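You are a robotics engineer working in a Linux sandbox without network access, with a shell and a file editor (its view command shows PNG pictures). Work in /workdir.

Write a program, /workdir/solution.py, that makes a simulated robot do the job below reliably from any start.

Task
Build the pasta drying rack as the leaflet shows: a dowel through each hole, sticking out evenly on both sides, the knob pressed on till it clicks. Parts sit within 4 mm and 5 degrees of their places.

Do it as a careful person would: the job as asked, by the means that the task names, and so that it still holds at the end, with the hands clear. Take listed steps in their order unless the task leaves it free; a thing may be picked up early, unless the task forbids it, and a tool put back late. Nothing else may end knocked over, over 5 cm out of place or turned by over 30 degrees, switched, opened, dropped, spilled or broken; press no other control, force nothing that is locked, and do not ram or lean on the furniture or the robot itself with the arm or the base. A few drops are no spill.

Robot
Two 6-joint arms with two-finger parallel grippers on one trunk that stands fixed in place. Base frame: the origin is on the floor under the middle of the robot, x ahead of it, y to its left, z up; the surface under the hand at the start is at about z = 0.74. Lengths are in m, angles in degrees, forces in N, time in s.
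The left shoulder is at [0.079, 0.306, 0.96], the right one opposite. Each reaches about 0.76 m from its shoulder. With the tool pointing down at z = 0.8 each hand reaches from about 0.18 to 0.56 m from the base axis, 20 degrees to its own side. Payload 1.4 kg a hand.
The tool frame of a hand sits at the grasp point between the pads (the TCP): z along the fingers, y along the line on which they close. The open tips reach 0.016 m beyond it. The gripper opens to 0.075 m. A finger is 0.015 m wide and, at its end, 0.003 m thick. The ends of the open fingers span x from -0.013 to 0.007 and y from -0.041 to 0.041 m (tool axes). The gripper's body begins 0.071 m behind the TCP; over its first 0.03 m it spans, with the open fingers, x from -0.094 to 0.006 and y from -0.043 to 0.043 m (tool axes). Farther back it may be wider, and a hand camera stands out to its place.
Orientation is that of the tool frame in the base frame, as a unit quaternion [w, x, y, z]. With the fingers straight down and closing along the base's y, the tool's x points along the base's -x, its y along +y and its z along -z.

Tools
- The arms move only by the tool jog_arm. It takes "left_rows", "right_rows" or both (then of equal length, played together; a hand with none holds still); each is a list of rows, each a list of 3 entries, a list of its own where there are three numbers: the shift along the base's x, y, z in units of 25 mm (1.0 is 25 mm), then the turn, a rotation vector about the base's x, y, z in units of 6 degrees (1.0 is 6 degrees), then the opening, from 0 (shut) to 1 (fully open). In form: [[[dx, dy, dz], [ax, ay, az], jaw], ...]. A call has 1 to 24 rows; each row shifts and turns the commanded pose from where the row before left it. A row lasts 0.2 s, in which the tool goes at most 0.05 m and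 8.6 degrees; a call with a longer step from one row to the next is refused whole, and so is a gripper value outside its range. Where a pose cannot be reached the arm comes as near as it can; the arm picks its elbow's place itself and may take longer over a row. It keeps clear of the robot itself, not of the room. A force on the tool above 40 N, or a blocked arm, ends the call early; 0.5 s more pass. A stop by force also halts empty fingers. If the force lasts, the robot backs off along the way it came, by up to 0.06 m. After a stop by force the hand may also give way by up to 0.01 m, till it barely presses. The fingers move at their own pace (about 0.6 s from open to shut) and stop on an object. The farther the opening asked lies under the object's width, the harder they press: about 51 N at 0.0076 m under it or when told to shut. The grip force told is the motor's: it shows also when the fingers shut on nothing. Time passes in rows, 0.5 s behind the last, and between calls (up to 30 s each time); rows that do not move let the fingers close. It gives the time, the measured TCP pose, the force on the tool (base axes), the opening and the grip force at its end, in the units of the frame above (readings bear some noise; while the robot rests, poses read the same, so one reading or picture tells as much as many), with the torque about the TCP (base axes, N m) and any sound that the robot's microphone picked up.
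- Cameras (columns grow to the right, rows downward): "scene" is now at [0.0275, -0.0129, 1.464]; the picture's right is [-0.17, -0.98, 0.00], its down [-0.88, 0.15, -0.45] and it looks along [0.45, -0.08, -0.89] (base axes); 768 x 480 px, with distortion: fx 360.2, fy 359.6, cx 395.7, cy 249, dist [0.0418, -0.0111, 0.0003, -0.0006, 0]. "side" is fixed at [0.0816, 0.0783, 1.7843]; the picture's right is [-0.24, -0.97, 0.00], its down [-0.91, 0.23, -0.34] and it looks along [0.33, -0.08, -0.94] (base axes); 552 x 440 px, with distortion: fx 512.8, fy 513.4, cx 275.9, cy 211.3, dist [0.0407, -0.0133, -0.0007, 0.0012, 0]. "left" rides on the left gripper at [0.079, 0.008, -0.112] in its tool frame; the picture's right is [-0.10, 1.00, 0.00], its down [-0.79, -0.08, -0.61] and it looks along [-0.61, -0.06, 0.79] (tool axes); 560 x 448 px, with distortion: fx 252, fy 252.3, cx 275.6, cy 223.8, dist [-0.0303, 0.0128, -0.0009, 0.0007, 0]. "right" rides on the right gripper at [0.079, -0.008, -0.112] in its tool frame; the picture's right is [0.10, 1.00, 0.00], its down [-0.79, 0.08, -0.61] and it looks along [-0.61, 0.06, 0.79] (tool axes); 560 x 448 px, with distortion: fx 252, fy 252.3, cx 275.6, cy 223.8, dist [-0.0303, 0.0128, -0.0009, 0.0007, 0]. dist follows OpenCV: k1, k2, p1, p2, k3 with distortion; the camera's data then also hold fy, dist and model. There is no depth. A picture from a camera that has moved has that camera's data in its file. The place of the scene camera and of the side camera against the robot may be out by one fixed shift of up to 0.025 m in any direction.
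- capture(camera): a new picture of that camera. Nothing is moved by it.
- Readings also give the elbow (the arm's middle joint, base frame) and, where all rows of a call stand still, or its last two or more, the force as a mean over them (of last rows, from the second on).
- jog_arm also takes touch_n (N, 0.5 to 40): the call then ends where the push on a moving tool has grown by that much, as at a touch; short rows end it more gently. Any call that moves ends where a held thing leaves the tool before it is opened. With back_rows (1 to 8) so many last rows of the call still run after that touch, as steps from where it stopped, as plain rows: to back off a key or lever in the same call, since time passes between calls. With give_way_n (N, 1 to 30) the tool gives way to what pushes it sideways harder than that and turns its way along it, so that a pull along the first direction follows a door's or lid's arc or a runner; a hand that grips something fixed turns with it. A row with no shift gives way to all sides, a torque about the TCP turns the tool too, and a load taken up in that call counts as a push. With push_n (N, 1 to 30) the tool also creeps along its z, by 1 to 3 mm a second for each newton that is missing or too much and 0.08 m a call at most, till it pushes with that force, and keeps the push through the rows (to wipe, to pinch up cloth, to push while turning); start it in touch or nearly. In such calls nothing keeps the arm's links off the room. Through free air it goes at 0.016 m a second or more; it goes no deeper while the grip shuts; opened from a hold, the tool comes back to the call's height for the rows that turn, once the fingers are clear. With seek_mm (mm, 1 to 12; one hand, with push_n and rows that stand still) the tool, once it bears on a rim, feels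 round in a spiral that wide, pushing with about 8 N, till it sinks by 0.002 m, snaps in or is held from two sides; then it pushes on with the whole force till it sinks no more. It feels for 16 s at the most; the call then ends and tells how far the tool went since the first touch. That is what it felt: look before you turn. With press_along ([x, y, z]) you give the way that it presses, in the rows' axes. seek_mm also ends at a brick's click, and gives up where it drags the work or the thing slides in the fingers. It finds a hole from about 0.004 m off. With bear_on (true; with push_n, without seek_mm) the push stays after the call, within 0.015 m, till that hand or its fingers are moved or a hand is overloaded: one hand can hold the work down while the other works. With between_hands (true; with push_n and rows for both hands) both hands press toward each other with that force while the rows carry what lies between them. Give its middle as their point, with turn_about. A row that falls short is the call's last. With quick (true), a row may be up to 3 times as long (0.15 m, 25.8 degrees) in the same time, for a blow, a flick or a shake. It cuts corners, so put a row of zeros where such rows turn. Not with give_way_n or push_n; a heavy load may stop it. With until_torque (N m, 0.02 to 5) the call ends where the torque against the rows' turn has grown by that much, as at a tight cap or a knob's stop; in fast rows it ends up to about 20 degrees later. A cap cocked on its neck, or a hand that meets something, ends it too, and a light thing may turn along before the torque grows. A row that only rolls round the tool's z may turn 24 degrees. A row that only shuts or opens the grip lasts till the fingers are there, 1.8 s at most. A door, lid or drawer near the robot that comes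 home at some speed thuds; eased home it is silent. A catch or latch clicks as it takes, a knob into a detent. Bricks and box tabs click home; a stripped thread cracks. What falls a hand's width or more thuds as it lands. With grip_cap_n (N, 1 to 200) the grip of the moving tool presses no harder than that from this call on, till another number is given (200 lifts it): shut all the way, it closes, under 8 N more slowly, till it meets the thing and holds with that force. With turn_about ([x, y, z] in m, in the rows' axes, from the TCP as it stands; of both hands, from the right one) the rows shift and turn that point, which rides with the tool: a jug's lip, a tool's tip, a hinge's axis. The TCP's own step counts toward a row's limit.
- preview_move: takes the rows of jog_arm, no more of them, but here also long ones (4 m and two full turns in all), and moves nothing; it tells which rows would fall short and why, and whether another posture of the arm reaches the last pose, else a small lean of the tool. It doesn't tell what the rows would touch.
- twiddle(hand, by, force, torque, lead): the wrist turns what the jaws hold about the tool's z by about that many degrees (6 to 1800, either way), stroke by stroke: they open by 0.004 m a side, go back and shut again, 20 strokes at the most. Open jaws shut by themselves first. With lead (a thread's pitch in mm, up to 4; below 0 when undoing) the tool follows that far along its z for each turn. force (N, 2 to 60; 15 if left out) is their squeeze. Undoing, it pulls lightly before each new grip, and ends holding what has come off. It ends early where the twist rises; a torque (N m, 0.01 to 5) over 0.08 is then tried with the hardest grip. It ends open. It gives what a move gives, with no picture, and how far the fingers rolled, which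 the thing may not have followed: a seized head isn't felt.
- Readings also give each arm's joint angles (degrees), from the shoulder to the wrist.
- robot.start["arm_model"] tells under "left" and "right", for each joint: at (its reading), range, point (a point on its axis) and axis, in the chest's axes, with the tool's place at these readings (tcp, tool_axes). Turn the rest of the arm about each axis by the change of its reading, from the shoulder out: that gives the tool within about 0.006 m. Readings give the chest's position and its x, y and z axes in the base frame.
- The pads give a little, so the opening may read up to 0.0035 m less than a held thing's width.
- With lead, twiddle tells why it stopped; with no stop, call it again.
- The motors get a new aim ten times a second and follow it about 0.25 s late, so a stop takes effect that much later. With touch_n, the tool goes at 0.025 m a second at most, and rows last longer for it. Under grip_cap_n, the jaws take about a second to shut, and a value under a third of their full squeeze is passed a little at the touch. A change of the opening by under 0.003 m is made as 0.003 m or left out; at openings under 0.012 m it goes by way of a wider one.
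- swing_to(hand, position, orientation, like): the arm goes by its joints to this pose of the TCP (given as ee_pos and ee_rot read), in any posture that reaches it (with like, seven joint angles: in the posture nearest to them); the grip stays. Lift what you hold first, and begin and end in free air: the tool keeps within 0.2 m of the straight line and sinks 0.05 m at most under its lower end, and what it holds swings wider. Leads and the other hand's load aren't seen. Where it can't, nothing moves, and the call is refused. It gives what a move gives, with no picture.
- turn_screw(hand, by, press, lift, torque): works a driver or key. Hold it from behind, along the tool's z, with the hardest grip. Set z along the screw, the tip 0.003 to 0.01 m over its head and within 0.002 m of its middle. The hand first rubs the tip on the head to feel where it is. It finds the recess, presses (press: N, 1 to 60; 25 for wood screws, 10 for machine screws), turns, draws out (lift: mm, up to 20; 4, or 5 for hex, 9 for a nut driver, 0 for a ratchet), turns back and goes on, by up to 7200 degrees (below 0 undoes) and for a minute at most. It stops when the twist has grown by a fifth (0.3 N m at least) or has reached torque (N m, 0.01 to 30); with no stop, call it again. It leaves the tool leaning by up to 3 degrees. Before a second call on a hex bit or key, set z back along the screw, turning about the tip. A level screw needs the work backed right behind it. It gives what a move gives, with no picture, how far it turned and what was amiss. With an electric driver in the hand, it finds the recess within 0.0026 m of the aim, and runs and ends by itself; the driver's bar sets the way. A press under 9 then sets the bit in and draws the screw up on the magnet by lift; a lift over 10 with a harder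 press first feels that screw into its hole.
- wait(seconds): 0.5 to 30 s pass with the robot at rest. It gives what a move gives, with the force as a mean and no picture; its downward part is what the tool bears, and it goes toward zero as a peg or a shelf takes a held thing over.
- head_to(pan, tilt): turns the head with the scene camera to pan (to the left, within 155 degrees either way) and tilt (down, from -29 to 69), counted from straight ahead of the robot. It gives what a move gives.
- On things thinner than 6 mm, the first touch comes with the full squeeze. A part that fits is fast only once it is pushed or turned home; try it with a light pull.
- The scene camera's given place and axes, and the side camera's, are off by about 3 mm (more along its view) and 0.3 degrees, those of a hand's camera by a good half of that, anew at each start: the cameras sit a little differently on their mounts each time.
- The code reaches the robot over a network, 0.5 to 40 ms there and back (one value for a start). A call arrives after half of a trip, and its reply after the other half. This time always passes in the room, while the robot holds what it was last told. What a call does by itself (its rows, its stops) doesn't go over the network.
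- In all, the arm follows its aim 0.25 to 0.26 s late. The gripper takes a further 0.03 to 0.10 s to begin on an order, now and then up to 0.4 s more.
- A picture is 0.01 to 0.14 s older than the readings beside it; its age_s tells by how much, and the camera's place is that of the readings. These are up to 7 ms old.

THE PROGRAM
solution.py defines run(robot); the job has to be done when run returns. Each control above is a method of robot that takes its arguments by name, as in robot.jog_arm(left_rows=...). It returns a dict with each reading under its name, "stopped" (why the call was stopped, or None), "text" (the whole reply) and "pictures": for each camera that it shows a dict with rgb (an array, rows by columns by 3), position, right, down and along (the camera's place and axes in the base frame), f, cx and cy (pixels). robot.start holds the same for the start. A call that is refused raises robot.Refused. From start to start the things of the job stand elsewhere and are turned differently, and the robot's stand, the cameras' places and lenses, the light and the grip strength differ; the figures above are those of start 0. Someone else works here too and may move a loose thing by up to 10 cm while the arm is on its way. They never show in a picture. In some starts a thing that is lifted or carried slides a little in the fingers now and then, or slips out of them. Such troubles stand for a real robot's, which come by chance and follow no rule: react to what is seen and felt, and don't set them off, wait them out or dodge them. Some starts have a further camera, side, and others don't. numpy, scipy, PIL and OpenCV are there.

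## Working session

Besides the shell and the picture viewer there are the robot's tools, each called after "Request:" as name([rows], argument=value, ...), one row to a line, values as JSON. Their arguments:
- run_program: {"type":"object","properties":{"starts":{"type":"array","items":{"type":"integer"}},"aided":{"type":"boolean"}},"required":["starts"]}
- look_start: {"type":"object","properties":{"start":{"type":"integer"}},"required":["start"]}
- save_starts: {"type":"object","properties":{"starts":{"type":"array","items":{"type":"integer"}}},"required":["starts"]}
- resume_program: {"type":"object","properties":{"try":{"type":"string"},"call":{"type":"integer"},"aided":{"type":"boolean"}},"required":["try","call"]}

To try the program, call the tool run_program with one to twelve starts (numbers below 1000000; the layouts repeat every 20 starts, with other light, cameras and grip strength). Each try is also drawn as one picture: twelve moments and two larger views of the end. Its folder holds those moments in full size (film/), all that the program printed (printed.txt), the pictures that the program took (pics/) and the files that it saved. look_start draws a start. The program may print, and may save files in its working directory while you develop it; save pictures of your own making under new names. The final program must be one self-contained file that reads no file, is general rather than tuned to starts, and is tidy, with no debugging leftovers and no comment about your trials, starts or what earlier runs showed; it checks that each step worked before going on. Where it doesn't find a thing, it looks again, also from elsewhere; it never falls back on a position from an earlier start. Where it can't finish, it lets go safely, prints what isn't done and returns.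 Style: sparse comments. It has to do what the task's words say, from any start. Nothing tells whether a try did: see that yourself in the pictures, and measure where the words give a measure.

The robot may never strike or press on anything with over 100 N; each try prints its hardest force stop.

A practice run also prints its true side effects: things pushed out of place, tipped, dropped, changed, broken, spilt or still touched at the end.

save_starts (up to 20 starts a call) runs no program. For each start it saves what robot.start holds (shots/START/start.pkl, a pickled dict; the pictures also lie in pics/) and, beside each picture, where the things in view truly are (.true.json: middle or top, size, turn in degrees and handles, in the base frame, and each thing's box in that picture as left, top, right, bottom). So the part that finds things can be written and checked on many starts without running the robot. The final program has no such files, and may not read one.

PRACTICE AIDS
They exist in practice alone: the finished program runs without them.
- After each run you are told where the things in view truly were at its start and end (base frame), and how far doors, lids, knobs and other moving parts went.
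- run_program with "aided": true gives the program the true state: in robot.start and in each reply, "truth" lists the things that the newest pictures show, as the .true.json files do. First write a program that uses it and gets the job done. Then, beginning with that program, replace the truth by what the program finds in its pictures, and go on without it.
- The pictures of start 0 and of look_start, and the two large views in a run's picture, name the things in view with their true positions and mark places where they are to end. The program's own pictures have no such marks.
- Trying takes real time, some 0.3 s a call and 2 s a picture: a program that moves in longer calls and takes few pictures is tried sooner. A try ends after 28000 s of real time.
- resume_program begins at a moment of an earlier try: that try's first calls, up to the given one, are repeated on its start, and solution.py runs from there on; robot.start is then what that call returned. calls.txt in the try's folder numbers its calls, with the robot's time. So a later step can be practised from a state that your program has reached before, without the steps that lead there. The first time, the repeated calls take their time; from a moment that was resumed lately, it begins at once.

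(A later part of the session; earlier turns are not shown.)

```bash
cd /workdir; cat dev/lib1.py dev/lib2.py
```

```text
import numpy as np
import cv2
from scipy.spatial.transform import Rotation

X, Y, Z = np.eye(3)
DOWN = np.diag([-1.0, 1.0, -1.0])
rad, deg, norm, inv = np.radians, np.degrees, np.linalg.norm, np.linalg.inv


# ---------------------------------------------------------------- poses and kinematics

def unit(v):
    return v / (norm(v, axis=-1, keepdims=True) + 1e-12)


def skew(v):
    return np.array([[0, -v[2], v[1]], [v[2], 0, -v[0]], [-v[1], v[0], 0]])


def rot(w):
    w = np.array(w, float)
    return Rotation.from_rotvec(w.reshape(-1, 3)).as_matrix().reshape(w.shape + (3,))


def rotvec(R):
    return Rotation.from_matrix(R.reshape(-1, 3, 3)).as_rotvec().reshape(R.shape[:-1])


def turn(axis, degrees):
    return rot(np.multiply.outer(rad(degrees), axis))


def flip(R):
    return R.swapaxes(-1, -2)


def pose(R=None, p=(0, 0, 0)):
    R, p = np.eye(3) if R is None else R, np.asarray(p, float)
    T = np.zeros(np.broadcast_shapes(R.shape[:-2], p.shape[:-1]) + (4, 4))
    T[..., :3, :3], T[..., :3, 3], T[..., 3, 3] = R, p, 1
    return T


def shift(p):
    return pose(None, p)


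def apply(T, P):
    P = np.asarray(P, float)
    if P.ndim == 1:
        return T[..., :3, :3] @ P + T[..., :3, 3]
    return P @ flip(T[..., :3, :3]) + T[..., None, :3, 3]


def frame(x, y, z, p):
    u, _, vt = np.linalg.svd(np.c_[x, y, z])
    return pose(u @ vt, p)


def nudge(T, d):
    """T shifted by d[:3] and turned about its own origin by d[3:], both in the parent's axes."""
    return pose(rot(d[..., 3:]) @ T[..., :3, :3], T[..., :3, 3] + d[..., :3])


def gap(A, B):
    """The nudge that takes B to A."""
    return np.concatenate([A[..., :3, 3] - B[..., :3, 3], rotvec(A[..., :3, :3] @ flip(B[..., :3, :3]))], -1)


def wrap(a):
    return (a + np.pi) % (2 * np.pi) - np.pi


class Chain:
    """Kinematics of one arm; its joints are numbered 0 to 5."""

    def __init__(self, model, chest):
        j = [0, 1, 3, 4, 5, 6]
        self.q0, self.limits = rad(model['at'])[j], rad(model['range'])[j]
        self.points = np.array(model['point'])[j] + chest
        self.axes = unit(np.array(model['axis'])[j])
        self.tool = frame(*model['tool_axes'], np.array(model['tcp']) + chest)
        self.base, self.sign = self.points[0], np.sign(self.axes[0, 2])
        T, P, _ = self.forward(rad([0, 0, 90, 0, 90, 0]))
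        self.shoulder = P[1] - self.base
        self.upper, self.fore = norm((P[2] - P[1])[::2]), norm((P[3] - P[2])[::2])
        self.crook = np.arctan2(*(P[3] - P[2])[::-2])
        self.link = P[4, 0] - P[3, 0]
        self.wrist = apply(inv(T), P[3] + self.link * X)

    def forward(self, q):
        """The tool's pose, and a point on each joint's axis with its direction."""
        T, P, A = shift(np.zeros(q.shape[:-1] + (3,))), [], []
        for j, (p, a) in enumerate(zip(self.points, self.axes)):
            P.append(apply(T, p))
            A.append(T[..., :3, :3] @ a)
            d, K = (q[..., j] - self.q0[j])[..., None, None], skew(a)
            R = np.eye(3) + np.sin(d) * K + (1 - np.cos(d)) * (K @ K)
            T = T @ pose(R, p - R @ p)
        return T @ self.tool, np.stack(P, -2), np.stack(A, -2)

    def jacobian(self, q):
        T, P, A = self.forward(q)
        return flip(np.concatenate([np.cross(A, T[..., None, :3, 3] - P), A], -1))

    def inverse(self, T):
        x, y, z = np.moveaxis(apply(T, self.wrist) - self.base, -1, 0)
        yaw = np.arctan2(y, x)
        R = turn(Z, -deg(yaw)) @ T[..., :3, :3]
        pitch, lean = np.arctan2(-R[..., 2, 2], R[..., 0, 2]), np.arcsin(np.clip(R[..., 1, 2], -1, 1))
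        rest = flip(turn(Y, deg(pitch)) @ turn(Z, deg(lean))) @ R
        r = np.hypot(x, y) - self.link * np.cos(pitch) - self.shoulder[0]
        h = z + self.link * np.sin(pitch) - self.shoulder[2]
        bend = np.arccos(np.clip((r * r + h * h - self.upper ** 2 - self.fore ** 2) / (2 * self.upper * self.fore), -1, 1))
        q1 = np.arctan2(r, h) - np.arctan2(self.fore * np.sin(bend), self.upper + self.fore * np.cos(bend))
        q2 = bend + self.crook
        return np.stack([self.sign * yaw, q1, q2, wrap(pitch - q1 - q2 + np.pi / 2), np.pi / 2 - self.sign * lean,
                         self.sign * np.arctan2(rest[..., 1, 0], -rest[..., 2, 0])], -1)

    def margin(self, q):
        """Degrees to the nearest joint limit, straight elbow or folded wrist."""
        m = np.minimum(q - self.limits[:, 0], self.limits[:, 1] - q).min(-1)
        return deg(np.minimum(m, np.minimum(q[..., 2] - self.crook - rad(20), rad(75) - abs(q[..., 4] - np.pi / 2))))


# ---------------------------------------------------------------- parts and their edges

TABLE = 0.74
FOOT_HALF, FOOT_HEIGHT, MORTISE_HALF = (0.085, 0.065), 0.03, (0.0145, 0.0095)
POST_HALF, TENON, TENON_HALF, POST_TOP, PIN, PIN_RADIUS = 0.014, 0.022, 0.009, 0.272, 0.010, 0.004
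HOLES, HOLE_RADIUS = 0.084 + 0.024 * np.arange(8), 0.0054
DOWEL_HALF, DOWEL_RADIUS, KNOB_RADIUS = 0.14, 0.005, 0.016
WOOD, PALE, RED = 0, 1, 2


def edge_rows(P, T, N1, N2, colour, depth, weight):
    """One row per sample: point, tangent, the normals of both faces, colour, breadth of the faces, weight."""
    n = len(P)
    return np.hstack([np.broadcast_to(v, (n, 3)) for v in (P, T, N1, N2)] + [np.tile([colour, depth, weight], (n, 1))])


def line(a, b, N1, N2, colour, depth, step, weight=1.0):
    a, b = np.asarray(a, float), np.asarray(b, float)
    n = max(3, int(norm(b - a) / step))
    s = np.linspace(0.002, norm(b - a) - 0.002, n)[:, None]
    return edge_rows(a + unit(b - a) * s, unit(b - a), N1, N2, colour, depth, weight)


def ring(centre, normal, radius, colour, depth, inward=False, n=16):
    u = unit(np.cross(normal, X if abs(normal[0]) < 0.8 else Y))
    a = np.arange(n)[:, None] * 2 * np.pi / n
    out = np.cos(a) * u + np.sin(a) * np.cross(normal, u)
    return edge_rows(centre + radius * out, np.cross(normal, out), normal, -out if inward else out, colour, depth, 1.0)


def box_edges(lo, hi, step):
    rows, size = [], hi - lo
    for k in range(3):
        i, j = (k + 1) % 3, (k + 2) % 3
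        for si in (-1, 1):
            for sj in (-1, 1):
                a = np.where(si * np.eye(3)[i] + sj * np.eye(3)[j] > 0, hi, lo)
                rows.append(line(a, a + size[k] * np.eye(3)[k], si * np.eye(3)[i], sj * np.eye(3)[j],
                                 WOOD, min(size[i], size[j]), step if size[k] > 0.05 else 0.004))
    return np.vstack(rows)


class Shape:
    """Fixed edges plus boxes (lo, hi), rods (a, b, radius) and balls (centre, radius)."""

    def __init__(self, rims=(), cuts=(), boxes=(), rods=(), balls=()):
        self.rims, self.cuts, self.boxes, self.rods, self.balls = list(rims), list(cuts), boxes, rods, balls
        self.swell = 1.0 if rods else 0.2
        self.solids = ([(lo, hi, 0.0) for lo, hi in boxes] + list(rods) + [(c, c, r) for c, r in balls])
        beads = []
        for lo, hi, r in self.solids:
            r, inset = r or 0.7 * min(hi - lo), 0 if r else min(hi - lo) / 2
            grid = [np.linspace(a + inset, b - inset, int((b - a - 2 * inset) / 0.024 + 1.9)) for a, b in zip(lo, hi)]
            beads += [[*p, r] for p in np.stack(np.meshgrid(*grid), -1).reshape(-1, 3)]
        self.beads = np.array(beads)

    def edges(self, eye, focal):
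        """The samples that face the eye; columns 6 to 8 then point away from the material."""
        out = []
        for rows, cut in [(r, False) for r in self.rims] + [(r, True) for r in self.cuts]:
            v = eye - rows[:, :3]
            c1, c2 = (unit(v) * rows[:, 6:9]).sum(1), (unit(v) * rows[:, 9:12]).sum(1)
            rows, scale = rows.copy(), rows[:, 13] * focal / norm(v, axis=1)
            if cut:
                seen = c1 * scale > 2.0
                rows[:, 6:9] = rows[:, 9:12]
            else:
                front, back = np.maximum(c1, c2) * scale, np.minimum(c1, c2) * scale
                seen = (front > 2.0) & ((back < 0.3) | (back > 3.0) & (rows[:, 12] == WOOD))
                rows[:, 14] *= np.where(back > 3.0, 0.6, np.where(np.minimum(abs(c1), abs(c2)) * scale < 3.5, 0.5, 1))
                rows[:, 6:9] += rows[:, 9:12]
            out.append(rows[seen])
        for a, b, radius in self.rods:
            side = unit(np.cross(b - a, eye - a))
            off = np.cross(unit(b - a), np.cross(eye - a, unit(b - a)))
            k = min(radius / norm(off), 0.9)
            for s in (-1, 1):
                n = s * side * np.sqrt(1 - k * k) + k * unit(off)
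                out.append(line(a + radius * n, b + radius * n, n, n, PALE, 2 * radius, 0.005))
        for centre, radius in self.balls:
            k = radius / norm(eye - centre)
            rows = ring(centre + k * k * (eye - centre), unit(eye - centre), radius * np.sqrt(1 - k * k), RED, radius, n=48)
            rows[:, 6:9] = rows[:, 9:12]
            out.append(rows)
        return np.vstack(out)

    def hides(self, eye, P, margin):
        d, hidden = P - eye, np.zeros(len(P), bool)
        for lo, hi in self.boxes:
            t = (np.array([lo - margin, hi + margin])[:, None] - eye) / np.where(abs(d) < 1e-9, 1e-9, d)
            enter, leave = t.min(0).max(1), t.max(0).min(1)
            hidden |= (enter < leave) & (enter < 1) & (leave > 0)
        for a, b, radius in list(self.rods) + [(c, c + 1e-6 * X, r) for c, r in self.balls]:
            e, w = b - a, eye - a
            dd, de = (d * d).sum(1), d @ e
            s = np.clip((dd * (w @ e) - de * (d @ w)) / (dd * (e @ e) - de * de + 1e-18), 0, 1)
            t = np.clip((s * de - d @ w) / dd, 0, 1)
            hidden |= norm(w + t[:, None] * d - s[:, None] * e, axis=1) < radius + margin
        return hidden


def hole_axis(k):
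    return Y if k % 2 == 0 else X


def make_shapes():
    lo, hi = np.array([-FOOT_HALF[0], -FOOT_HALF[1], 0]), np.array([*FOOT_HALF, FOOT_HEIGHT])
    rim = box_edges(lo, hi, 0.008)
    rim[rim[:, 2] < 0.001, 14] = 0.4
    a, b, top = MORTISE_HALF[0] * X, MORTISE_HALF[1] * Y, FOOT_HEIGHT * Z
    cuts = [line(top + s * u - v, top + s * u + v, Z, -s * unit(u), WOOD, 0.018, 0.0025)
            for u, v in ((a, b), (b, a)) for s in (-1, 1)]
    foot = Shape([rim], [np.vstack(cuts)], [(lo, hi)])
    body = np.array([-POST_HALF, -POST_HALF, TENON]), np.array([POST_HALF, POST_HALF, POST_TOP])
    tenon = np.array([-TENON_HALF, -POST_HALF, 0]), np.array([TENON_HALF, POST_HALF, TENON])
    rim, low = box_edges(*body, 0.005), box_edges(*tenon, 0.004)
    rim = rim[(rim[:, 2] > TENON + 0.001) | (abs(rim[:, 0]) > POST_HALF - 0.001)]
    cuts = [ring(z * Z + s * POST_HALF * hole_axis(k), s * hole_axis(k), HOLE_RADIUS, WOOD, 0.009, True)
            for k, z in enumerate(HOLES) for s in (-1, 1)]
    post = Shape([rim, low[low[:, 2] < TENON - 0.001]], [np.vstack(cuts)], [body, tenon])
    ends = [ring(s * DOWEL_HALF * X, s * X, DOWEL_RADIUS - 0.0003, PALE, 0.03) for s in (-1, 1)]
    dowel = Shape(ends, rods=[(-DOWEL_HALF * X, DOWEL_HALF * X, DOWEL_RADIUS)])
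    return foot, post, dowel, Shape(balls=[(np.zeros(3), KNOB_RADIUS)])


FOOT, POST, DOWEL, KNOB = make_shapes()


# ---------------------------------------------------------------- fitting poses to pictures

def spread(mm, degrees, R=None):
    """Covariance of a nudge from its deviations along the columns of R."""
    C = np.diag(np.r_[np.ones(3) * mm / 1000, np.ones(3) * rad(degrees)] ** 2 + 1e-12)
    B = np.kron(np.eye(2), np.eye(3) if R is None else R)
    return B @ C @ B.T


def ramp(v, lo, hi):
    return np.clip((v - lo) / (hi - lo), 0, 1)


def camera_pose(pic):
    return frame(pic['right'], pic['down'], pic['along'], pic['position'])


def sight(eye, P, beads):
    """By how much the lines from the eye to the points miss the spheres."""
    eye = eye[..., None, :]
    d, c = P - eye, beads[..., :3] - eye
    along, length = d @ flip(c), (d * d).sum(-1)[..., None]
    t = np.clip(along / length, 0, 1)
    miss = np.sqrt(np.maximum((c * c).sum(-1)[..., None, :] - 2 * t * along + t * t * length, 0))
    return (miss - beads[..., None, :, 3]).min(-1)


class Body:
    """A pose in its parent's frame."""

    def __init__(self, T, parent=None, shape=None):
        self.T, self.parent, self.shape, self.basis = T, parent, shape, np.eye(6)

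    @property
    def world(self):
        return self.T if self.parent is None else self.parent.world @ self.T

    @property
    def place(self):
        return self.world[:3, 3]

    def rides_on(self, other):
        return self.parent is not None and (self.parent is other or self.parent.rides_on(other))

    def step(self, d):
        self.T = nudge(self.T, d)


class Flange(Body):
    """The end of an arm; what is unknown about it are the offsets of the joints' readings."""

    def __init__(self, chain):
        super().__init__(np.eye(4))
        self.chain, self.q, self.offsets = chain, chain.q0, np.zeros(6)

    def step(self, d):
        self.offsets = self.offsets + d
        self.T, self.basis = self.chain.forward(self.q + self.offsets)[0], self.chain.jacobian(self.q + self.offsets)


class View:
    """A picture, its colour classes and the body that stands for its camera."""

    def __init__(self, pic, eye, beads):
        self.eye, self.beads = eye, beads
        self.f, self.c = np.array([pic['f'], pic.get('fy', pic['f'])]), np.array([pic['cx'], pic['cy']])
        self.dist = np.array(pic.get('dist', np.zeros(5)), float)
        self.rgb = cv2.GaussianBlur(np.asarray(pic['rgb'], np.float32)[..., :3], (0, 0), 0.7)
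        self.size = np.array(self.rgb.shape[1::-1])
        log = np.log(self.rgb + 4)
        a, b = log[..., 0] - log[..., 1], log[..., 1] - log[..., 2]
        warm, top = a - 0.45 * b, self.rgb.max(2)
        red = ramp(a - 1.2 * b, 0.22, 0.38)
        wood = ramp(warm, 0.07, 0.14) * (1 - ramp(a - 1.2 * b, 0.3, 0.45))
        pale = ramp(b, 0.11, 0.2) * (1 - ramp(warm, 0.07, 0.14)) * ramp(top, 45, 70) * ramp(a, -0.04, -0.01)
        dark = (1 - ramp(top, 95, 120)) * (1 - ramp(a + b, 0.22, 0.32))
        self.log, self.kinds = log, np.dstack([wood, pale, red, dark]).astype(np.float32)
        self.found = {}

    def project(self, P):
        C = apply(inv(self.eye.world), P)
        z = np.maximum(C[..., 2], 1e-3)
        x, y = C[..., 0] / z, C[..., 1] / z
        k1, k2, p1, p2, k3 = self.dist
        r2 = np.minimum(x * x + y * y, 2.5)
        s = 1 + r2 * (k1 + r2 * (k2 + r2 * k3))
        return np.stack([x * s + 2 * p1 * x * y + p2 * (r2 + 2 * x * x),
                         y * s + p1 * (r2 + 2 * y * y) + 2 * p2 * x * y], -1) * self.f + self.c

    def rays(self, uv):
        K = np.array([[self.f[0], 0, self.c[0]], [0, self.f[1], self.c[1]], [0, 0, 1]])
        n = cv2.undistortPoints(np.array(uv, float).reshape(-1, 1, 2), K, self.dist)[:, 0]
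        return unit(np.c_[n, np.ones(len(n))] @ self.eye.world[:3, :3].T)

    def sees(self, P):
        return sight(self.eye.place, P, self.beads) > -0.004

    def within(self, uv, border=0):
        return ((uv >= border) & (uv <= self.size - 1 - border)).all(-1)

    @staticmethod
    def sample(image, uv, mode=cv2.INTER_LINEAR):
        uv = uv.astype(np.float32)
        return cv2.remap(image, uv[..., 0], uv[..., 1], mode, borderMode=cv2.BORDER_REPLICATE)


class Outline:
    """The edge samples of one body that a view should show."""

    def __init__(self, view, body, others, border=4):
        self.view, self.body = view, body
        eye, T = view.eye.world[:3, 3], body.world
        rows = body.shape.edges(apply(inv(T), eye), view.f[0])
        P = apply(T, rows[:, :3])
        keep = view.within(view.project(P), border) & ((P - eye) @ view.eye.world[:3, 2] > 0.03) & (P[:, 2] > TABLE - 0.02)
        rows, P = rows[keep], P[keep]
        keep = np.ones(len(P), bool)
        for other in others:
            back = inv(other.world)
            margin = -0.0012 if other is body else 0.0008 + 1.2 * norm(other.world[:3, 3] - eye) / view.f[0]
            keep &= ~other.shape.hides(apply(back, eye), apply(back, P), margin)
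        keep &= view.sees(P)
        rows, P = rows[keep], P[keep]
        self.points, self.colour, self.weight = rows[:, :3], rows[:, 12].astype(int), rows[:, 14]
        self.uv = view.project(P)
        along = unit(view.project(P + 1e-4 * rows[:, 3:6] @ T[:3, :3].T) - self.uv)
        out = view.project(P + 1e-4 * rows[:, 6:9] @ T[:3, :3].T) - self.uv
        n = along[:, ::-1] * [1, -1]
        self.normal = n * np.where((n * out).sum(1) < 0, -1, 1)[:, None]
        self.depth = rows[:, 13] * view.f[0] / norm(P - eye, axis=1)

    def derive(self):
        """Pixels of the samples, and their derivatives by a nudge of the body."""
        T = self.body.world
        P = apply(T, self.points)
        uv = self.view.project(P)
        D = np.stack([self.view.project(P + 1e-5 * e) - uv for e in (X, Y, Z)], -1) / 1e-5
        return uv, np.concatenate([D, np.cross((P - T[:3, 3])[:, None], D)], 2)

    def measure(self, reach):
        """Seek each sample's edge along its normal, as far as its reach."""
        view, rows, self.reach = self.view, np.arange(len(self.uv)), reach
        s = np.arange(-np.ceil(reach.max()) - 3, np.ceil(reach.max()) + 3.01, 0.5)
        at = self.uv[:, None] + self.normal[:, None] * s[:, None]
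        rgb, kinds = view.sample(view.rgb, at, cv2.INTER_CUBIC), view.sample(view.kinds, at)
        light = 255 * (np.maximum(rgb, 0) / 255) ** 1.5
        slope = norm(light[:, 5:-3] - light[:, 3:-5], axis=2)
        step = norm(np.log(np.maximum(rgb[:, 6:-2], 0) + 12) - np.log(np.maximum(rgb[:, 2:-6], 0) + 12), axis=2)
        own = kinds[rows, :, self.colour]
        inside = np.maximum(own[:, :-8], own[:, 1:-7])
        s = s[4:-4]
        peak = np.zeros(slope.shape, bool)
        peak[:, 1:-1] = (slope[:, 1:-1] >= slope[:, :-2]) & (slope[:, 1:-1] > slope[:, 2:])
        peak &= abs(s) <= reach[:, None] + 0.5
        k = np.argmax(peak * np.sqrt(np.minimum(step, 0.6)) * inside * np.exp(-0.5 * (s / reach[:, None]) ** 2), 1)
        k = np.clip(k, 1, len(s) - 2)
        a, b, c = (slope[rows, k + d] for d in (-1, 0, 1))
        offset = s[k] + 0.25 * np.clip((a - c) / (a - 2 * b + c - 1e-9), -2, 2)
        self.seen = self.uv + self.normal * offset[:, None]
        self.good = peak[rows, k] & (inside[rows, k] > 0.4) & (step[rows, k] > 0.07)
        self.trust = self.weight * self.good * ramp(step[rows, k], 0.03, 0.2)
        self.polarity = np.clip((rgb[rows, k + 8] - rgb[rows, k]).mean(1) / 100, -1, 1)
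        self.covered = kinds[:, len(s) // 2, 3] > 0.5
        self.covered &= ~self.good

    def equations(self):
        """Normal equations for a nudge of the body. Blur and shading shift and widen an outline as a whole."""
        uv, J = self.derive()
        A = np.c_[np.einsum('ij,ijk->ik', self.normal, J), self.polarity, self.normal, np.ones(len(uv))]
        miss = ((self.seen - uv) * self.normal).sum(1)
        w = (self.trust / 0.45) ** 2 / (1 + (miss / (0.3 * self.reach)) ** 2) ** 1.5
        self.hit = self.good & (abs(miss) < 0.9)
        H, g = A.T @ (A * w[:, None]), A.T @ (w * miss)
        K = H[:6, 6:] @ inv(H[6:, 6:] + np.diag(np.array([0.2, 0.12, 0.12, self.body.shape.swell]) ** -2))
        return H[:6, :6] - K @ H[6:, :6], g[:6] - K @ g[6:]


class Belief:
    """One Gaussian over the errors of all bodies, arms and cameras: an iterated Kalman filter on picture edges."""

    def __init__(self):
        self.slots, self.C = {}, np.zeros((0, 0))

    def forget(self, body, cov):
        if body not in self.slots:
            self.slots[body] = slice(len(self.C), len(self.C) + 6)
            self.C = np.pad(self.C, (0, 6))
        self.fade(body, 0.0, cov)
        return body

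    def fade(self, body, keep, cov):
        s = self.slots[body]
        self.C[s] *= keep
        self.C[:, s] *= keep
        self.C[s, s] += cov

    def loosen(self, body, cov):
        self.fade(body, 1.0, cov)

    def jacobian(self, body, at):
        J = np.zeros((6, len(self.C)))
        while body is not None:
            if body in self.slots:
                B = np.kron(np.eye(2), body.parent.world[:3, :3] if body.parent else np.eye(3))
                B[:3, 3:] = -skew(at - body.place) @ B[3:, 3:]
                J[:, self.slots[body]] = B @ body.basis
            body = body.parent
        return J

    def between(self, body, other):
        return self.jacobian(body, body.place) - self.jacobian(other, body.place)

    def attach(self, body, parent):
        T, P = body.world, parent.world if parent else np.eye(4)
        F = np.eye(len(self.C))
        F[self.slots[body]] = np.kron(np.eye(2), P[:3, :3].T) @ self.between(body, parent)
        self.C, body.parent, body.T = F @ self.C @ F.T, parent, inv(P) @ T

    def step(self, d):
        for body, s in self.slots.items():
            body.step(d[s])

    def save(self):
        return self.C.copy(), [(b, dict(vars(b))) for b in self.slots]

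    def restore(self, saved):
        self.C = saved[0].copy()
        for body, values in saved[1]:
            vars(body).update(values)

    def learn(self, J, miss, sigma):
        """Take in that J times the errors comes to miss, give or take sigma."""
        K = self.C @ J.T @ inv(J @ self.C @ J.T + np.diag(np.square(sigma)))
        self.step(K @ miss)
        self.C = self.C - K @ J @ self.C

    def root(self):
        size, V = np.linalg.eigh(self.C)
        return V * np.sqrt(np.maximum(size, 0))

    def search(self, view, bodies, others, L, rounds=6, count=700):
        """Coarse alignment: draw errors from the prior and give the draw that fits the picture best."""
        rng = np.random.default_rng(0)
        outlines = [o for o in (Outline(view, b, others, -15) for b in bodies) if len(o.uv)]
        if not outlines:
            return np.zeros(len(L))
        pick = rng.permutation(sum(len(o.uv) for o in outlines))[:260]
        J = np.concatenate([o.derive()[1] @ (self.between(o.body, view.eye) @ L) for o in outlines])[pick]
        uv, normal, colour, depth, weight = (np.concatenate([getattr(o, k) for o in outlines])[pick]
                                             for k in ('uv', 'normal', 'colour', 'depth', 'weight'))
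        _, size, V = np.linalg.svd(np.einsum('ij,ijk->ik', normal, J) / np.sqrt(len(uv)), full_matrices=False)
        V, size = V[size > 0.15], size[size > 0.15]
        if not len(size) or size[0] < 1.0:
            return np.zeros(len(L))
        J = (J @ V.T).astype(np.float32)
        seeds, width = np.zeros((1, len(size))), np.full(len(size), 1.3)
        for tolerance in np.geomspace(np.clip(size[0] * 0.7, 2.0, 8.0), 1.5, rounds):
            z = np.vstack([seeds, seeds[rng.integers(len(seeds), size=count)] + rng.normal(size=(count, len(size))) * width])
            at = uv + (z.astype(np.float32) @ J.reshape(-1, len(size)).T).reshape(len(z), -1, 2)
            inner = at - normal * np.minimum(tolerance, depth / 2)[:, None]
            outer = at + normal * np.minimum(tolerance, np.maximum(depth / 2, 2.5))[:, None]
            kinds = view.sample(view.kinds, inner)
            contrast = norm(view.sample(view.log, inner) - view.sample(view.log, outer), axis=2)
            match = np.take_along_axis(kinds, colour[None, :, None], 2)[..., 0] * ramp(contrast, 0.05, 0.4)
            match = np.where(view.within(at), np.maximum(match, 0.35 * kinds[..., 3]), 0.35)
            score = match @ weight / weight.sum() - 0.004 * (z * z).sum(1)
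            seeds = z[np.argsort(-score)[:12]]
            width = np.minimum(width, np.maximum(0.8 * tolerance / size, 0.05))
        return V.T @ seeds[0]

    def fit(self, views, bodies, others, reaches=(4, 3, 2, 1.5, 1.5)):
        """Take in what the views show of the bodies; the others only hide them."""
        L, others = self.root(), list(bodies) + [b for b in others if b not in bodies]
        n, z, free = len(L), np.zeros(len(L)), np.eye(len(L))
        for view in views:
            d = free @ self.search(view, bodies, others, L @ free)
            self.step(L @ d)
            z += d
            H = np.linalg.inv(free @ free.T)
            for o in (Outline(view, b, others) for b in bodies):
                A = np.einsum('ij,ijk->ik', o.normal, o.derive()[1]) @ self.between(o.body, view.eye) @ L
                H += A.T @ A / (0.1 * len(A) + 1)
            free = np.linalg.cholesky(np.linalg.inv(H))
        doubt = free @ free.T
        for reach in reaches:
            outlines = [o for o in (Outline(v, b, others) for v in views for b in bodies) if len(o.uv) > 3]
            for v in views:
                v.found = {}
            for o in outlines:
                A = np.einsum('ij,ijk->ik', o.normal, o.derive()[1]) @ self.between(o.body, o.view.eye) @ L
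                o.measure(np.clip(3 * np.sqrt(((A @ doubt) * A).sum(1)), reach, 10))
                o.view.found[o.body] = o
            for _ in range(2):
                H, g = np.eye(n), -z
                for o in outlines:
                    info, pull = o.equations()
                    B = self.between(o.body, o.view.eye) @ L
                    H, g = H + B.T @ info @ B, g + B.T @ pull
                d = np.linalg.solve(H, g)
                self.step(L @ d)
                z += d
            doubt = inv(H)
        self.C = L @ doubt @ L.T
        return z @ z


def support(view, body):
    """How many of a body's samples lie on edges of the picture, and their share of those in sight."""
    o = view.found.get(body)
    if o is None:
        return 0, 0.0
    return int(o.hit.sum()), float(o.weight @ o.hit / max(o.weight @ ~o.covered, 1))
```

```bash
cd /workdir; cat dev/lib3.py dev/expbase.py
```

```text
# ---------------------------------------------------------------- arms and cameras

OPENING = 0.075
PARKED = rad([-50, -10, 115, 60, 90, 0])
LEVERS = np.array([0.45, 0.45, 0.4, 0.25, 0.2, 0.15])
FINGER = np.array([[-0.003, 0.002, 0.006, 0.009], [-0.006, 0.002, -0.008, 0.012], [-0.014, 0.004, -0.026, 0.017],
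                   [-0.012, 0.010, -0.048, 0.018], [-0.04, 0.008, -0.05, 0.018], [-0.012, 0.014, -0.068, 0.02],
                   [-0.046, 0.014, -0.068, 0.02], [-0.078, 0.012, -0.068, 0.02]])
PALM = np.array([[x, y, -0.082, 0.022] for x in (-0.015, -0.073) for y in (-0.033, 0, 0.033)]
                + [[-0.044, 0, z, 0.034] for z in (-0.11, -0.145, -0.185)])
STALK = np.array([[x, 0, -0.125, 0.011] for x in (0.0, 0.02, 0.04, 0.06)] + [[0.085, 0, -0.12, 0.022]])


class Trouble(Exception):
    pass


def travel(a, b):
    return norm((a - b) * LEVERS, axis=-1)


def hand_beads(width):
    finger = FINGER + [0, width / 2, 0, 0]
    return np.vstack([finger, finger * [1, -1, 1, 1], PALM])


def carried(T, beads):
    P = apply(T, beads[:, :3])
    return np.concatenate([P, np.broadcast_to(beads[:, 3:], P.shape[:-1] + (1,))], -1)


class Obstacles:
    """Rounded boxes, each given as (pose, low corner, high corner, radius), and spheres."""

    def __init__(self, solids, beads):
        back = np.array([inv(T @ shift((lo + hi) / 2)) for T, lo, hi, _ in solids], np.float32)
        self.R, self.p = back[:, :3, :3].transpose(2, 1, 0).reshape(3, -1), back[:, :3, 3].T
        self.half = np.array([(hi - lo) / 2 for _, lo, hi, _ in solids], np.float32).T
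        self.radius, self.beads = np.array([s[3] for s in solids], np.float32), beads.astype(np.float32)

    def distance(self, beads):
        P = beads[..., :3].reshape(-1, 3).astype(np.float32)
        d = abs((P @ self.R).reshape(len(P), 3, -1) + self.p) - self.half
        out = np.maximum(d, 0)
        d = (np.sqrt((out * out).sum(1)) + np.minimum(d.max(1), 0) - self.radius).min(1)
        if len(self.beads):
            c = self.beads[:, :3]
            apart = np.sqrt(np.maximum((P * P).sum(1)[:, None] - 2 * P @ c.T + (c * c).sum(1), 0))
            d = np.minimum(d, (apart - self.beads[:, 3]).min(1) - 0.005)
        return (d.reshape(beads.shape[:-1]) - beads[..., 3]).min(-1)


class Arm:
    def __init__(self, rig, side, reply):
        self.rig, self.side = rig, side
        self.chain = Chain(reply['arm_model'][side], reply['chest position'])
        belief = rig.belief
        self.flange = belief.forget(Flange(self.chain), np.diag(rad([0.9, 0.9, 0.9, 2.0, 2.0, 2.0]) ** 2))
        self.hand = belief.forget(Body(np.eye(4), self.flange), spread(0.9, 0.2))
        self.told = None
        self.read(reply)
        self.mount = inv(self.told) @ camera_pose(reply['pictures'][side])
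        self.eye = belief.forget(Body(self.mount.copy(), self.hand), spread(1.5, 0.2))
        self.aim, self.jaw = self.told, self.width / OPENING

    def read(self, reply):
        w, *v = reply[self.side + '_ee_rot']
        self.force, self.width = np.array(reply[self.side + '_wrist_force']), reply[self.side + '_width']
        self.update(pose(Rotation.from_quat([*v, w]).as_matrix(), reply[self.side + '_ee_pos']))

    def update(self, told):
        """Play and sag are learnt from pictures, but hold only near where they were seen."""
        if self.told is not None:
            d = gap(told, self.told)
            way = norm(d[:3]) + 0.2 * norm(d[3:])
            keep = np.exp(-way / 0.12) * (1 - 0.05 * ramp(way, 0.0005, 0.002))
            self.hand.T = nudge(np.eye(4), keep * gap(self.hand.T, np.eye(4)))
            self.rig.belief.fade(self.hand, keep, (1 - keep ** 2) * spread(0.9, 0.2))
        self.told = told
        self.flange.q = self.chain.inverse(told)
        self.flange.step(0.0)

    @property
    def T(self):
        return self.hand.world

    @property
    def q(self):
        return self.flange.q

    @property
    def other(self):
        return self.rig.arms[self is self.rig.arms[0]]

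    def joints(self, T):
        """The joint readings at which the hand truly has this pose."""
        return self.chain.inverse(T @ inv(self.hand.T)) - self.flange.offsets

    def reading(self, T):
        return self.chain.forward(self.joints(T))[0]

    def beads(self, q, width=None, load=None):
        """Spheres that fill the arm and what it holds."""
        T, P, _ = self.chain.forward(q + self.flange.offsets)
        if load is None:
            load = [(b, inv(self.T) @ b.world) for b in self.rig.things if b.rides_on(self.hand)]
        own = [hand_beads(self.width if width is None else width), STALK] + [carried(G, b.shape.beads) for b, G in load]
        links = [(4, 4, 0, 0.042), (3, 3, 0, 0.045), (2, 2, 0, 0.065), (1, 2, 0.7, 0.05)]
        links += [(2, 3, s, 0.048) for s in (0.25, 0.5, 0.75)]
        links = np.stack([np.concatenate([P[..., a, :] * (1 - s) + P[..., b, :] * s, np.full(q.shape[:-1] + (1,), r)], -1)
                          for a, b, s, r in links], -2)
        return np.concatenate([carried(T @ self.hand.T, np.vstack(own)), links], -2)

    def obstacles(self, skip=(), alone=False):
        things = [b for b in self.rig.things + self.rig.fixtures if b not in skip and not b.rides_on(self.hand)]
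        solids = [(b.world, *s) for b in things for s in b.shape.solids]
        return Obstacles(solids, np.zeros((0, 4)) if alone else self.other.beads(self.other.q, load=[]))

    def play(self, aims, rest=2, jaw=None, **options):
        """Send the arm through these commanded poses, one row each; says why it stopped, if it did."""
        self.jaw = self.jaw if jaw is None else float(np.clip(jaw / OPENING, 0, 1))
        aims = [self.aim] + list(aims)
        aims = np.array(aims + aims[-1:] * rest)
        rows = [[(d[:3] / 0.025).tolist(), (deg(d[3:]) / 6).tolist(), self.jaw] for d in gap(aims[1:], aims[:-1])]
        for k in range(0, len(rows), 24):
            reply = self.rig.call('jog_arm', **{self.side + '_rows': rows[k:k + 24]}, **options)
            if reply['stopped'] or 'out of reach' in reply['text']:
                self.aim = self.told
                return reply['stopped'] or 'out of reach'
        self.aim = aims[-1]
        return None

    def shift(self, d, pace=0.02, **options):
        d = np.r_[d, np.zeros(6 - len(d))]
        n = int(max(norm(d[:3]) / pace, norm(d[3:]) / min(6 * pace, rad(7)))) + 1
        return self.play([nudge(self.aim, d * k / n) for k in range(1, n + 1)], **options)

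    def line(self, T, pace=0.02, **options):
        return self.shift(gap(self.reading(T), self.told), pace, **options)

    def settle(self, T, within=0.001, tries=5):
        for _ in range(tries):
            d = gap(self.reading(T), self.told)
            if norm(d[:3]) < within and norm(d[3:]) < 6 * within:
                return True
            self.shift(d, rest=1)
        return False

    def grip(self, width, **options):
        self.play([], jaw=width, **options)

    def route(self, goal, obstacles):
        """Joint-space waypoints to the goal that keep clear of the obstacles, or None."""
        ends = np.array([self.q, goal])
        room = obstacles.distance(self.beads(ends))

        def clear(Q):
            need = np.minimum(0.022, (room - 0.002 + 0.12 * travel(Q[:, None], ends)).min(1))
            return obstacles.distance(self.beads(Q)) >= need

        def free(a, b):
            return clear(np.linspace(a, b, int(travel(a, b) / 0.012) + 2)).all()

        if free(*ends):
            return [goal]
        rng = np.random.default_rng(self.rig.calls)
        T = self.chain.forward(ends)[0][rng.integers(2, size=200)]
        away = rng.normal(size=(200, 3)) * 0.04 + [0, 0, 0.05] - T[:, :3, 2] * rng.uniform(0, 0.12, (200, 1))
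        vias = ends[0] + rng.uniform(size=(400, 1)) * (goal - ends[0]) + rng.normal(size=(400, 6)) * 0.3
        vias = np.vstack([self.chain.inverse(shift(away) @ T), vias + rad([0, -15, -5, 0, 0, 0])])
        vias = vias[self.chain.margin(vias) > 4]
        vias = vias[clear(vias)]
        first, last = [], []
        for via in vias[np.argsort(travel(vias[:, None], ends).sum(1))[:150]]:
            a, b = free(ends[0], via), free(via, goal)
            if a and b:
                return [via, goal]
            for p, q in [(via, q) for q in last[:8] if a] + [(p, via) for p in first[:8] if b]:
                if free(p, q):
                    return [p, q, goal]
            first, last = first + [via] * int(a), last + [via] * int(b)
        return None

    def follow(self, path, pace=0.035, rest=3, **options):
        aims, start = [self.aim], self.chain.inverse(self.aim)
        for goal in path:
            n = 1
            while True:
                leg = self.chain.forward(np.linspace(start, goal, n + 1))[0]
                steps = gap(leg[1:], leg[:-1])
                excess = max(norm(steps[:, :3], axis=1).max() / pace, norm(steps[:, 3:], axis=1).max() / rad(8))
                if excess <= 1:
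                    break
                n = max(n + 1, int(n * excess))
            aims += list(leg[1:]) + [leg[-1]]
            start = goal
        return self.play(aims[1:], rest - 1, **options)

    def go(self, goal, skip=(), **options):
        goal = self.joints(goal) if goal.ndim == 2 else goal
        path = self.route(goal, self.obstacles(skip))
        if path is None:
            raise Trouble(f'no free way for the {self.side} arm')
        stopped = self.follow(path, **options)
        if stopped:
            raise Trouble(f'the {self.side} arm was stopped: {stopped}')

    def viewpoints(self, points, near=0.16, far=0.3, count=4000):
        """Free postures from which this hand's camera sees all the points, and the camera's places in them."""
        rng = np.random.default_rng(self.rig.calls)
        points = np.atleast_2d(points)
        toward = unit(rng.normal(size=(count, 3)) * [1, 1, 0.8] + unit(points[0] - self.chain.base) - 0.8 * Z)
        side = unit(np.cross(Z, toward))
        R = np.stack([np.cross(side, toward), side, toward], -1) @ turn(Z, rng.normal(size=count) * 50)
        R = R @ turn(Y, rng.uniform(6, 24, count)) @ turn(X, rng.uniform(-25, 25, count))
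        eyes = points.mean(0) - toward * rng.uniform(near, far, (count, 1))
        T = pose(R, eyes - R @ self.eye.T[:3, 3])
        Q = self.joints(T)
        C = apply(inv(T @ self.eye.T), points)
        keep = (self.chain.margin(Q) > 8) & (abs(C[..., :2]) < C[..., 2:] * [0.95, 0.78]).all((1, 2))
        keep &= (sight(self.eye.T[:3, 3], apply(inv(T), points), hand_beads(OPENING)) > 0.003).all(1)
        keep &= (sight(eyes, points, self.other.beads(self.other.q, load=[])) > 0.004).all(1)
        Q, eyes = Q[keep], eyes[keep]
        keep = self.obstacles().distance(self.beads(Q, OPENING)) > 0.025 if len(Q) else []
        return Q[keep], eyes[keep]


class Rig:
    def __init__(self, robot):
        self.robot, self.belief, self.calls = robot, Belief(), 0
        self.things, self.scene_eye = [], None
        self.fixtures = [fixture([-1, -2, 0], [2, 2, TABLE]), fixture([-0.3, -0.43, 0.795], [0.158, 0.43, 0.862]),
                         fixture([-0.05, -0.04, 0.8], [0.05, 0.04, 1.5])]
        self.arms = [Arm(self, side, robot.start) for side in ('left', 'right')]

    def call(self, name, **arguments):
        self.calls += 1
        self.reply = getattr(self.robot, name)(**arguments)
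        for arm in self.arms:
            arm.read(self.reply)
        return self.reply

    def picture(self, arm=None):
        name = arm.side if arm else 'scene'
        pic = self.robot.capture(camera=name)['pictures'][name]
        if arm:
            arm.update(camera_pose(pic) @ inv(arm.mount))
        elif self.scene_eye is None:
            self.scene_eye = self.belief.forget(Body(camera_pose(pic)), spread(12, 0.35))
        beads = [carried(a.T, hand_beads(a.width)) if a is arm else a.beads(a.q, load=[]) for a in self.arms]
        return View(pic, arm.eye if arm else self.scene_eye, np.vstack(beads))


def fixture(lo, hi, T=None):
    shape = Shape()
    shape.solids = [(np.array(lo, float), np.array(hi, float), 0.0)]
    return Body(np.eye(4) if T is None else T, shape=shape)

import pickle
np.set_printoptions(precision=2,suppress=True,linewidth=170)
def d6(d): return np.r_[d[:3]*1e3,deg(d[3:])].round(2)
def overlay(v,scale=2):
    im=cv2.resize(np.clip(v.rgb,0,255).astype(np.uint8),None,fx=scale,fy=scale,interpolation=cv2.INTER_CUBIC)
    for b,o in v.found.items():
        uv=v.project(apply(b.world,o.points))
        for u,h,c in zip(uv,o.hit,o.covered):
            x,y=np.round((u+.5)*scale-.5).astype(int); im[max(y,0):y+2,max(x,0):x+2]=(0,255,0) if h else (0,120,255) if c else (255,0,255)
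    return im
LYING=np.array([[0,0,1],[0,-1,0],[1,0,0.]])
class W: pass
def from_truth(rig,truth):
    w=W(); B=rig.belief; w.dowels=[]; w.n=0; flat=spread([2,2,.3],[.1,.1,1])
    for o in truth:
        c=np.array(o['centre']); n=o['name']
        if n=='rack foot': w.foot=B.forget(Body(pose(turn(Z,o['yaw']),[*c[:2],TABLE]),None,FOOT),flat)
        if n=='rack post':
            R=turn(Z,o['yaw']+90)@LYING; w.post=B.forget(Body(pose(R,c-R@[0,0,.141]),None,POST),spread([2,3,.3],[.1,.1,1]))
        if n=='red knob': w.knob=B.forget(Body(pose(None,c),None,KNOB),flat)
        if n=='long dowel': w.dowels.append(B.forget(Body(pose(turn(Z,(o['yaw']+90)%180-90),c),None,DOWEL),spread([2,2,.7],[.1,.3,1])))
    w.all=[w.foot,w.post,w.knob]+w.dowels; rig.things=w.all
    lf=[o for o in truth if o['name']=='leaflet']; x=lf[0]['centre'][0]-.093 if lf else w.post.place[0]+.32
    rig.fixtures.append(fixture([0,-.6,0],[.05,.6,.31],pose(turn(Y,29),[x,0,TABLE])))
    rig.fixtures.append(fixture([.1,max(d.place[1] for d in w.dowels)+.05,0],[.8,1,.83]))
    return w
def look(rig,w,arms,bodies,tag=''):
    vs=[rig.picture(a) for a in arms]; chi=rig.belief.fit(vs,bodies,w.all)
    for v,a in zip(vs,arms):
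        cv2.imwrite(f'o{w.n:02d}_{a.side if a else "scene"}.jpg',overlay(v)[...,::-1]); w.n+=1
    print(w.n-1,tag,'chi %.0f'%chi,[[(c,round(s,2)) for c,s in (support(v,b) for b in bodies[:3])] for v in vs])
_call=Rig.call
STD=('time','left_','right_','chest','head pan','left joints allow','right joints allow')
def _logged(self,name,**kw):
    r=_call(self,name,**kw); odd=[l for l in r['text'].split('\n') if not l.startswith(STD)]
    if odd or r['stopped']: print('   !!',r['stopped'],odd,[k for k in r if not k.startswith(STD) and k not in('text','stopped','pictures','truth')])
    return r
Rig.call=_logged
def tool_down(p,yaw=0,tilt=0): return pose(turn(Z,yaw)@turn(Y,-tilt)@DOWN,p)

def watch(rig,w,a,points,score,bodies,tag,**kw):
    Q,E=a.viewpoints(points,**kw); print('views',len(Q))
    for k in np.argsort(-(score(E)-.3*travel(Q,a.q)))[:5]:
        try: a.go(Q[k]); break
        except Trouble as e: print(e)
    look(rig,w,[a],bodies,tag)
def calib(rig,w):
    look(rig,w,[None],w.all,'scene')
    for a in rig.arms:
        for k in range(3):
            q=a.q.copy(); Q,E=a.viewpoints([w.foot.place+.03*Z,apply(w.post.world,[0,0,.14])],.25,.35)
            a.go(Q[np.argmax(np.minimum(norm(Q-q,axis=1),1.5)+np.random.default_rng(k).uniform(size=len(Q))*.3)]); look(rig,w,[a],w.all,'cal')
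        print(deg(a.flange.offsets),d6(gap(a.eye.T,a.mount)))
        a.go(PARKED)
def begin(robot):
    rig=Rig(robot)
    for a in rig.arms: a.follow([PARKED])
    rig.call('head_to',pan=-5,tilt=60); rig.call('wait',seconds=.5)
    w=from_truth(rig,robot.capture(camera='scene').get('truth') or rig.reply['truth'])
    calib(rig,w); return rig,w

import io,glob
class Pk(pickle.Pickler):
    def persistent_id(self,o):
        for n in('FOOT','POST','DOWEL','KNOB'):
            if o is globals()[n]: return n
        if isinstance(o,type) and globals().get(o.__name__) is o: return o.__name__
        if o is self.robot: return 'robot'
class Up(pickle.Unpickler):
    def persistent_load(self,n): return self.robot if n=='robot' else globals()[n]
def save_state(rig,w,name):
    with open(name+'.pkl','wb') as f: p=Pk(f); p.robot=rig.robot; p.dump((rig,w))
    print('checkpoint',name,'time',rig.reply['time'])
def load_state(robot,run,name):
    u=Up(open(glob.glob(f'/workdir/runs/{run}*/{name}.pkl')[0],'rb')); u.robot=robot; return u.load()
```

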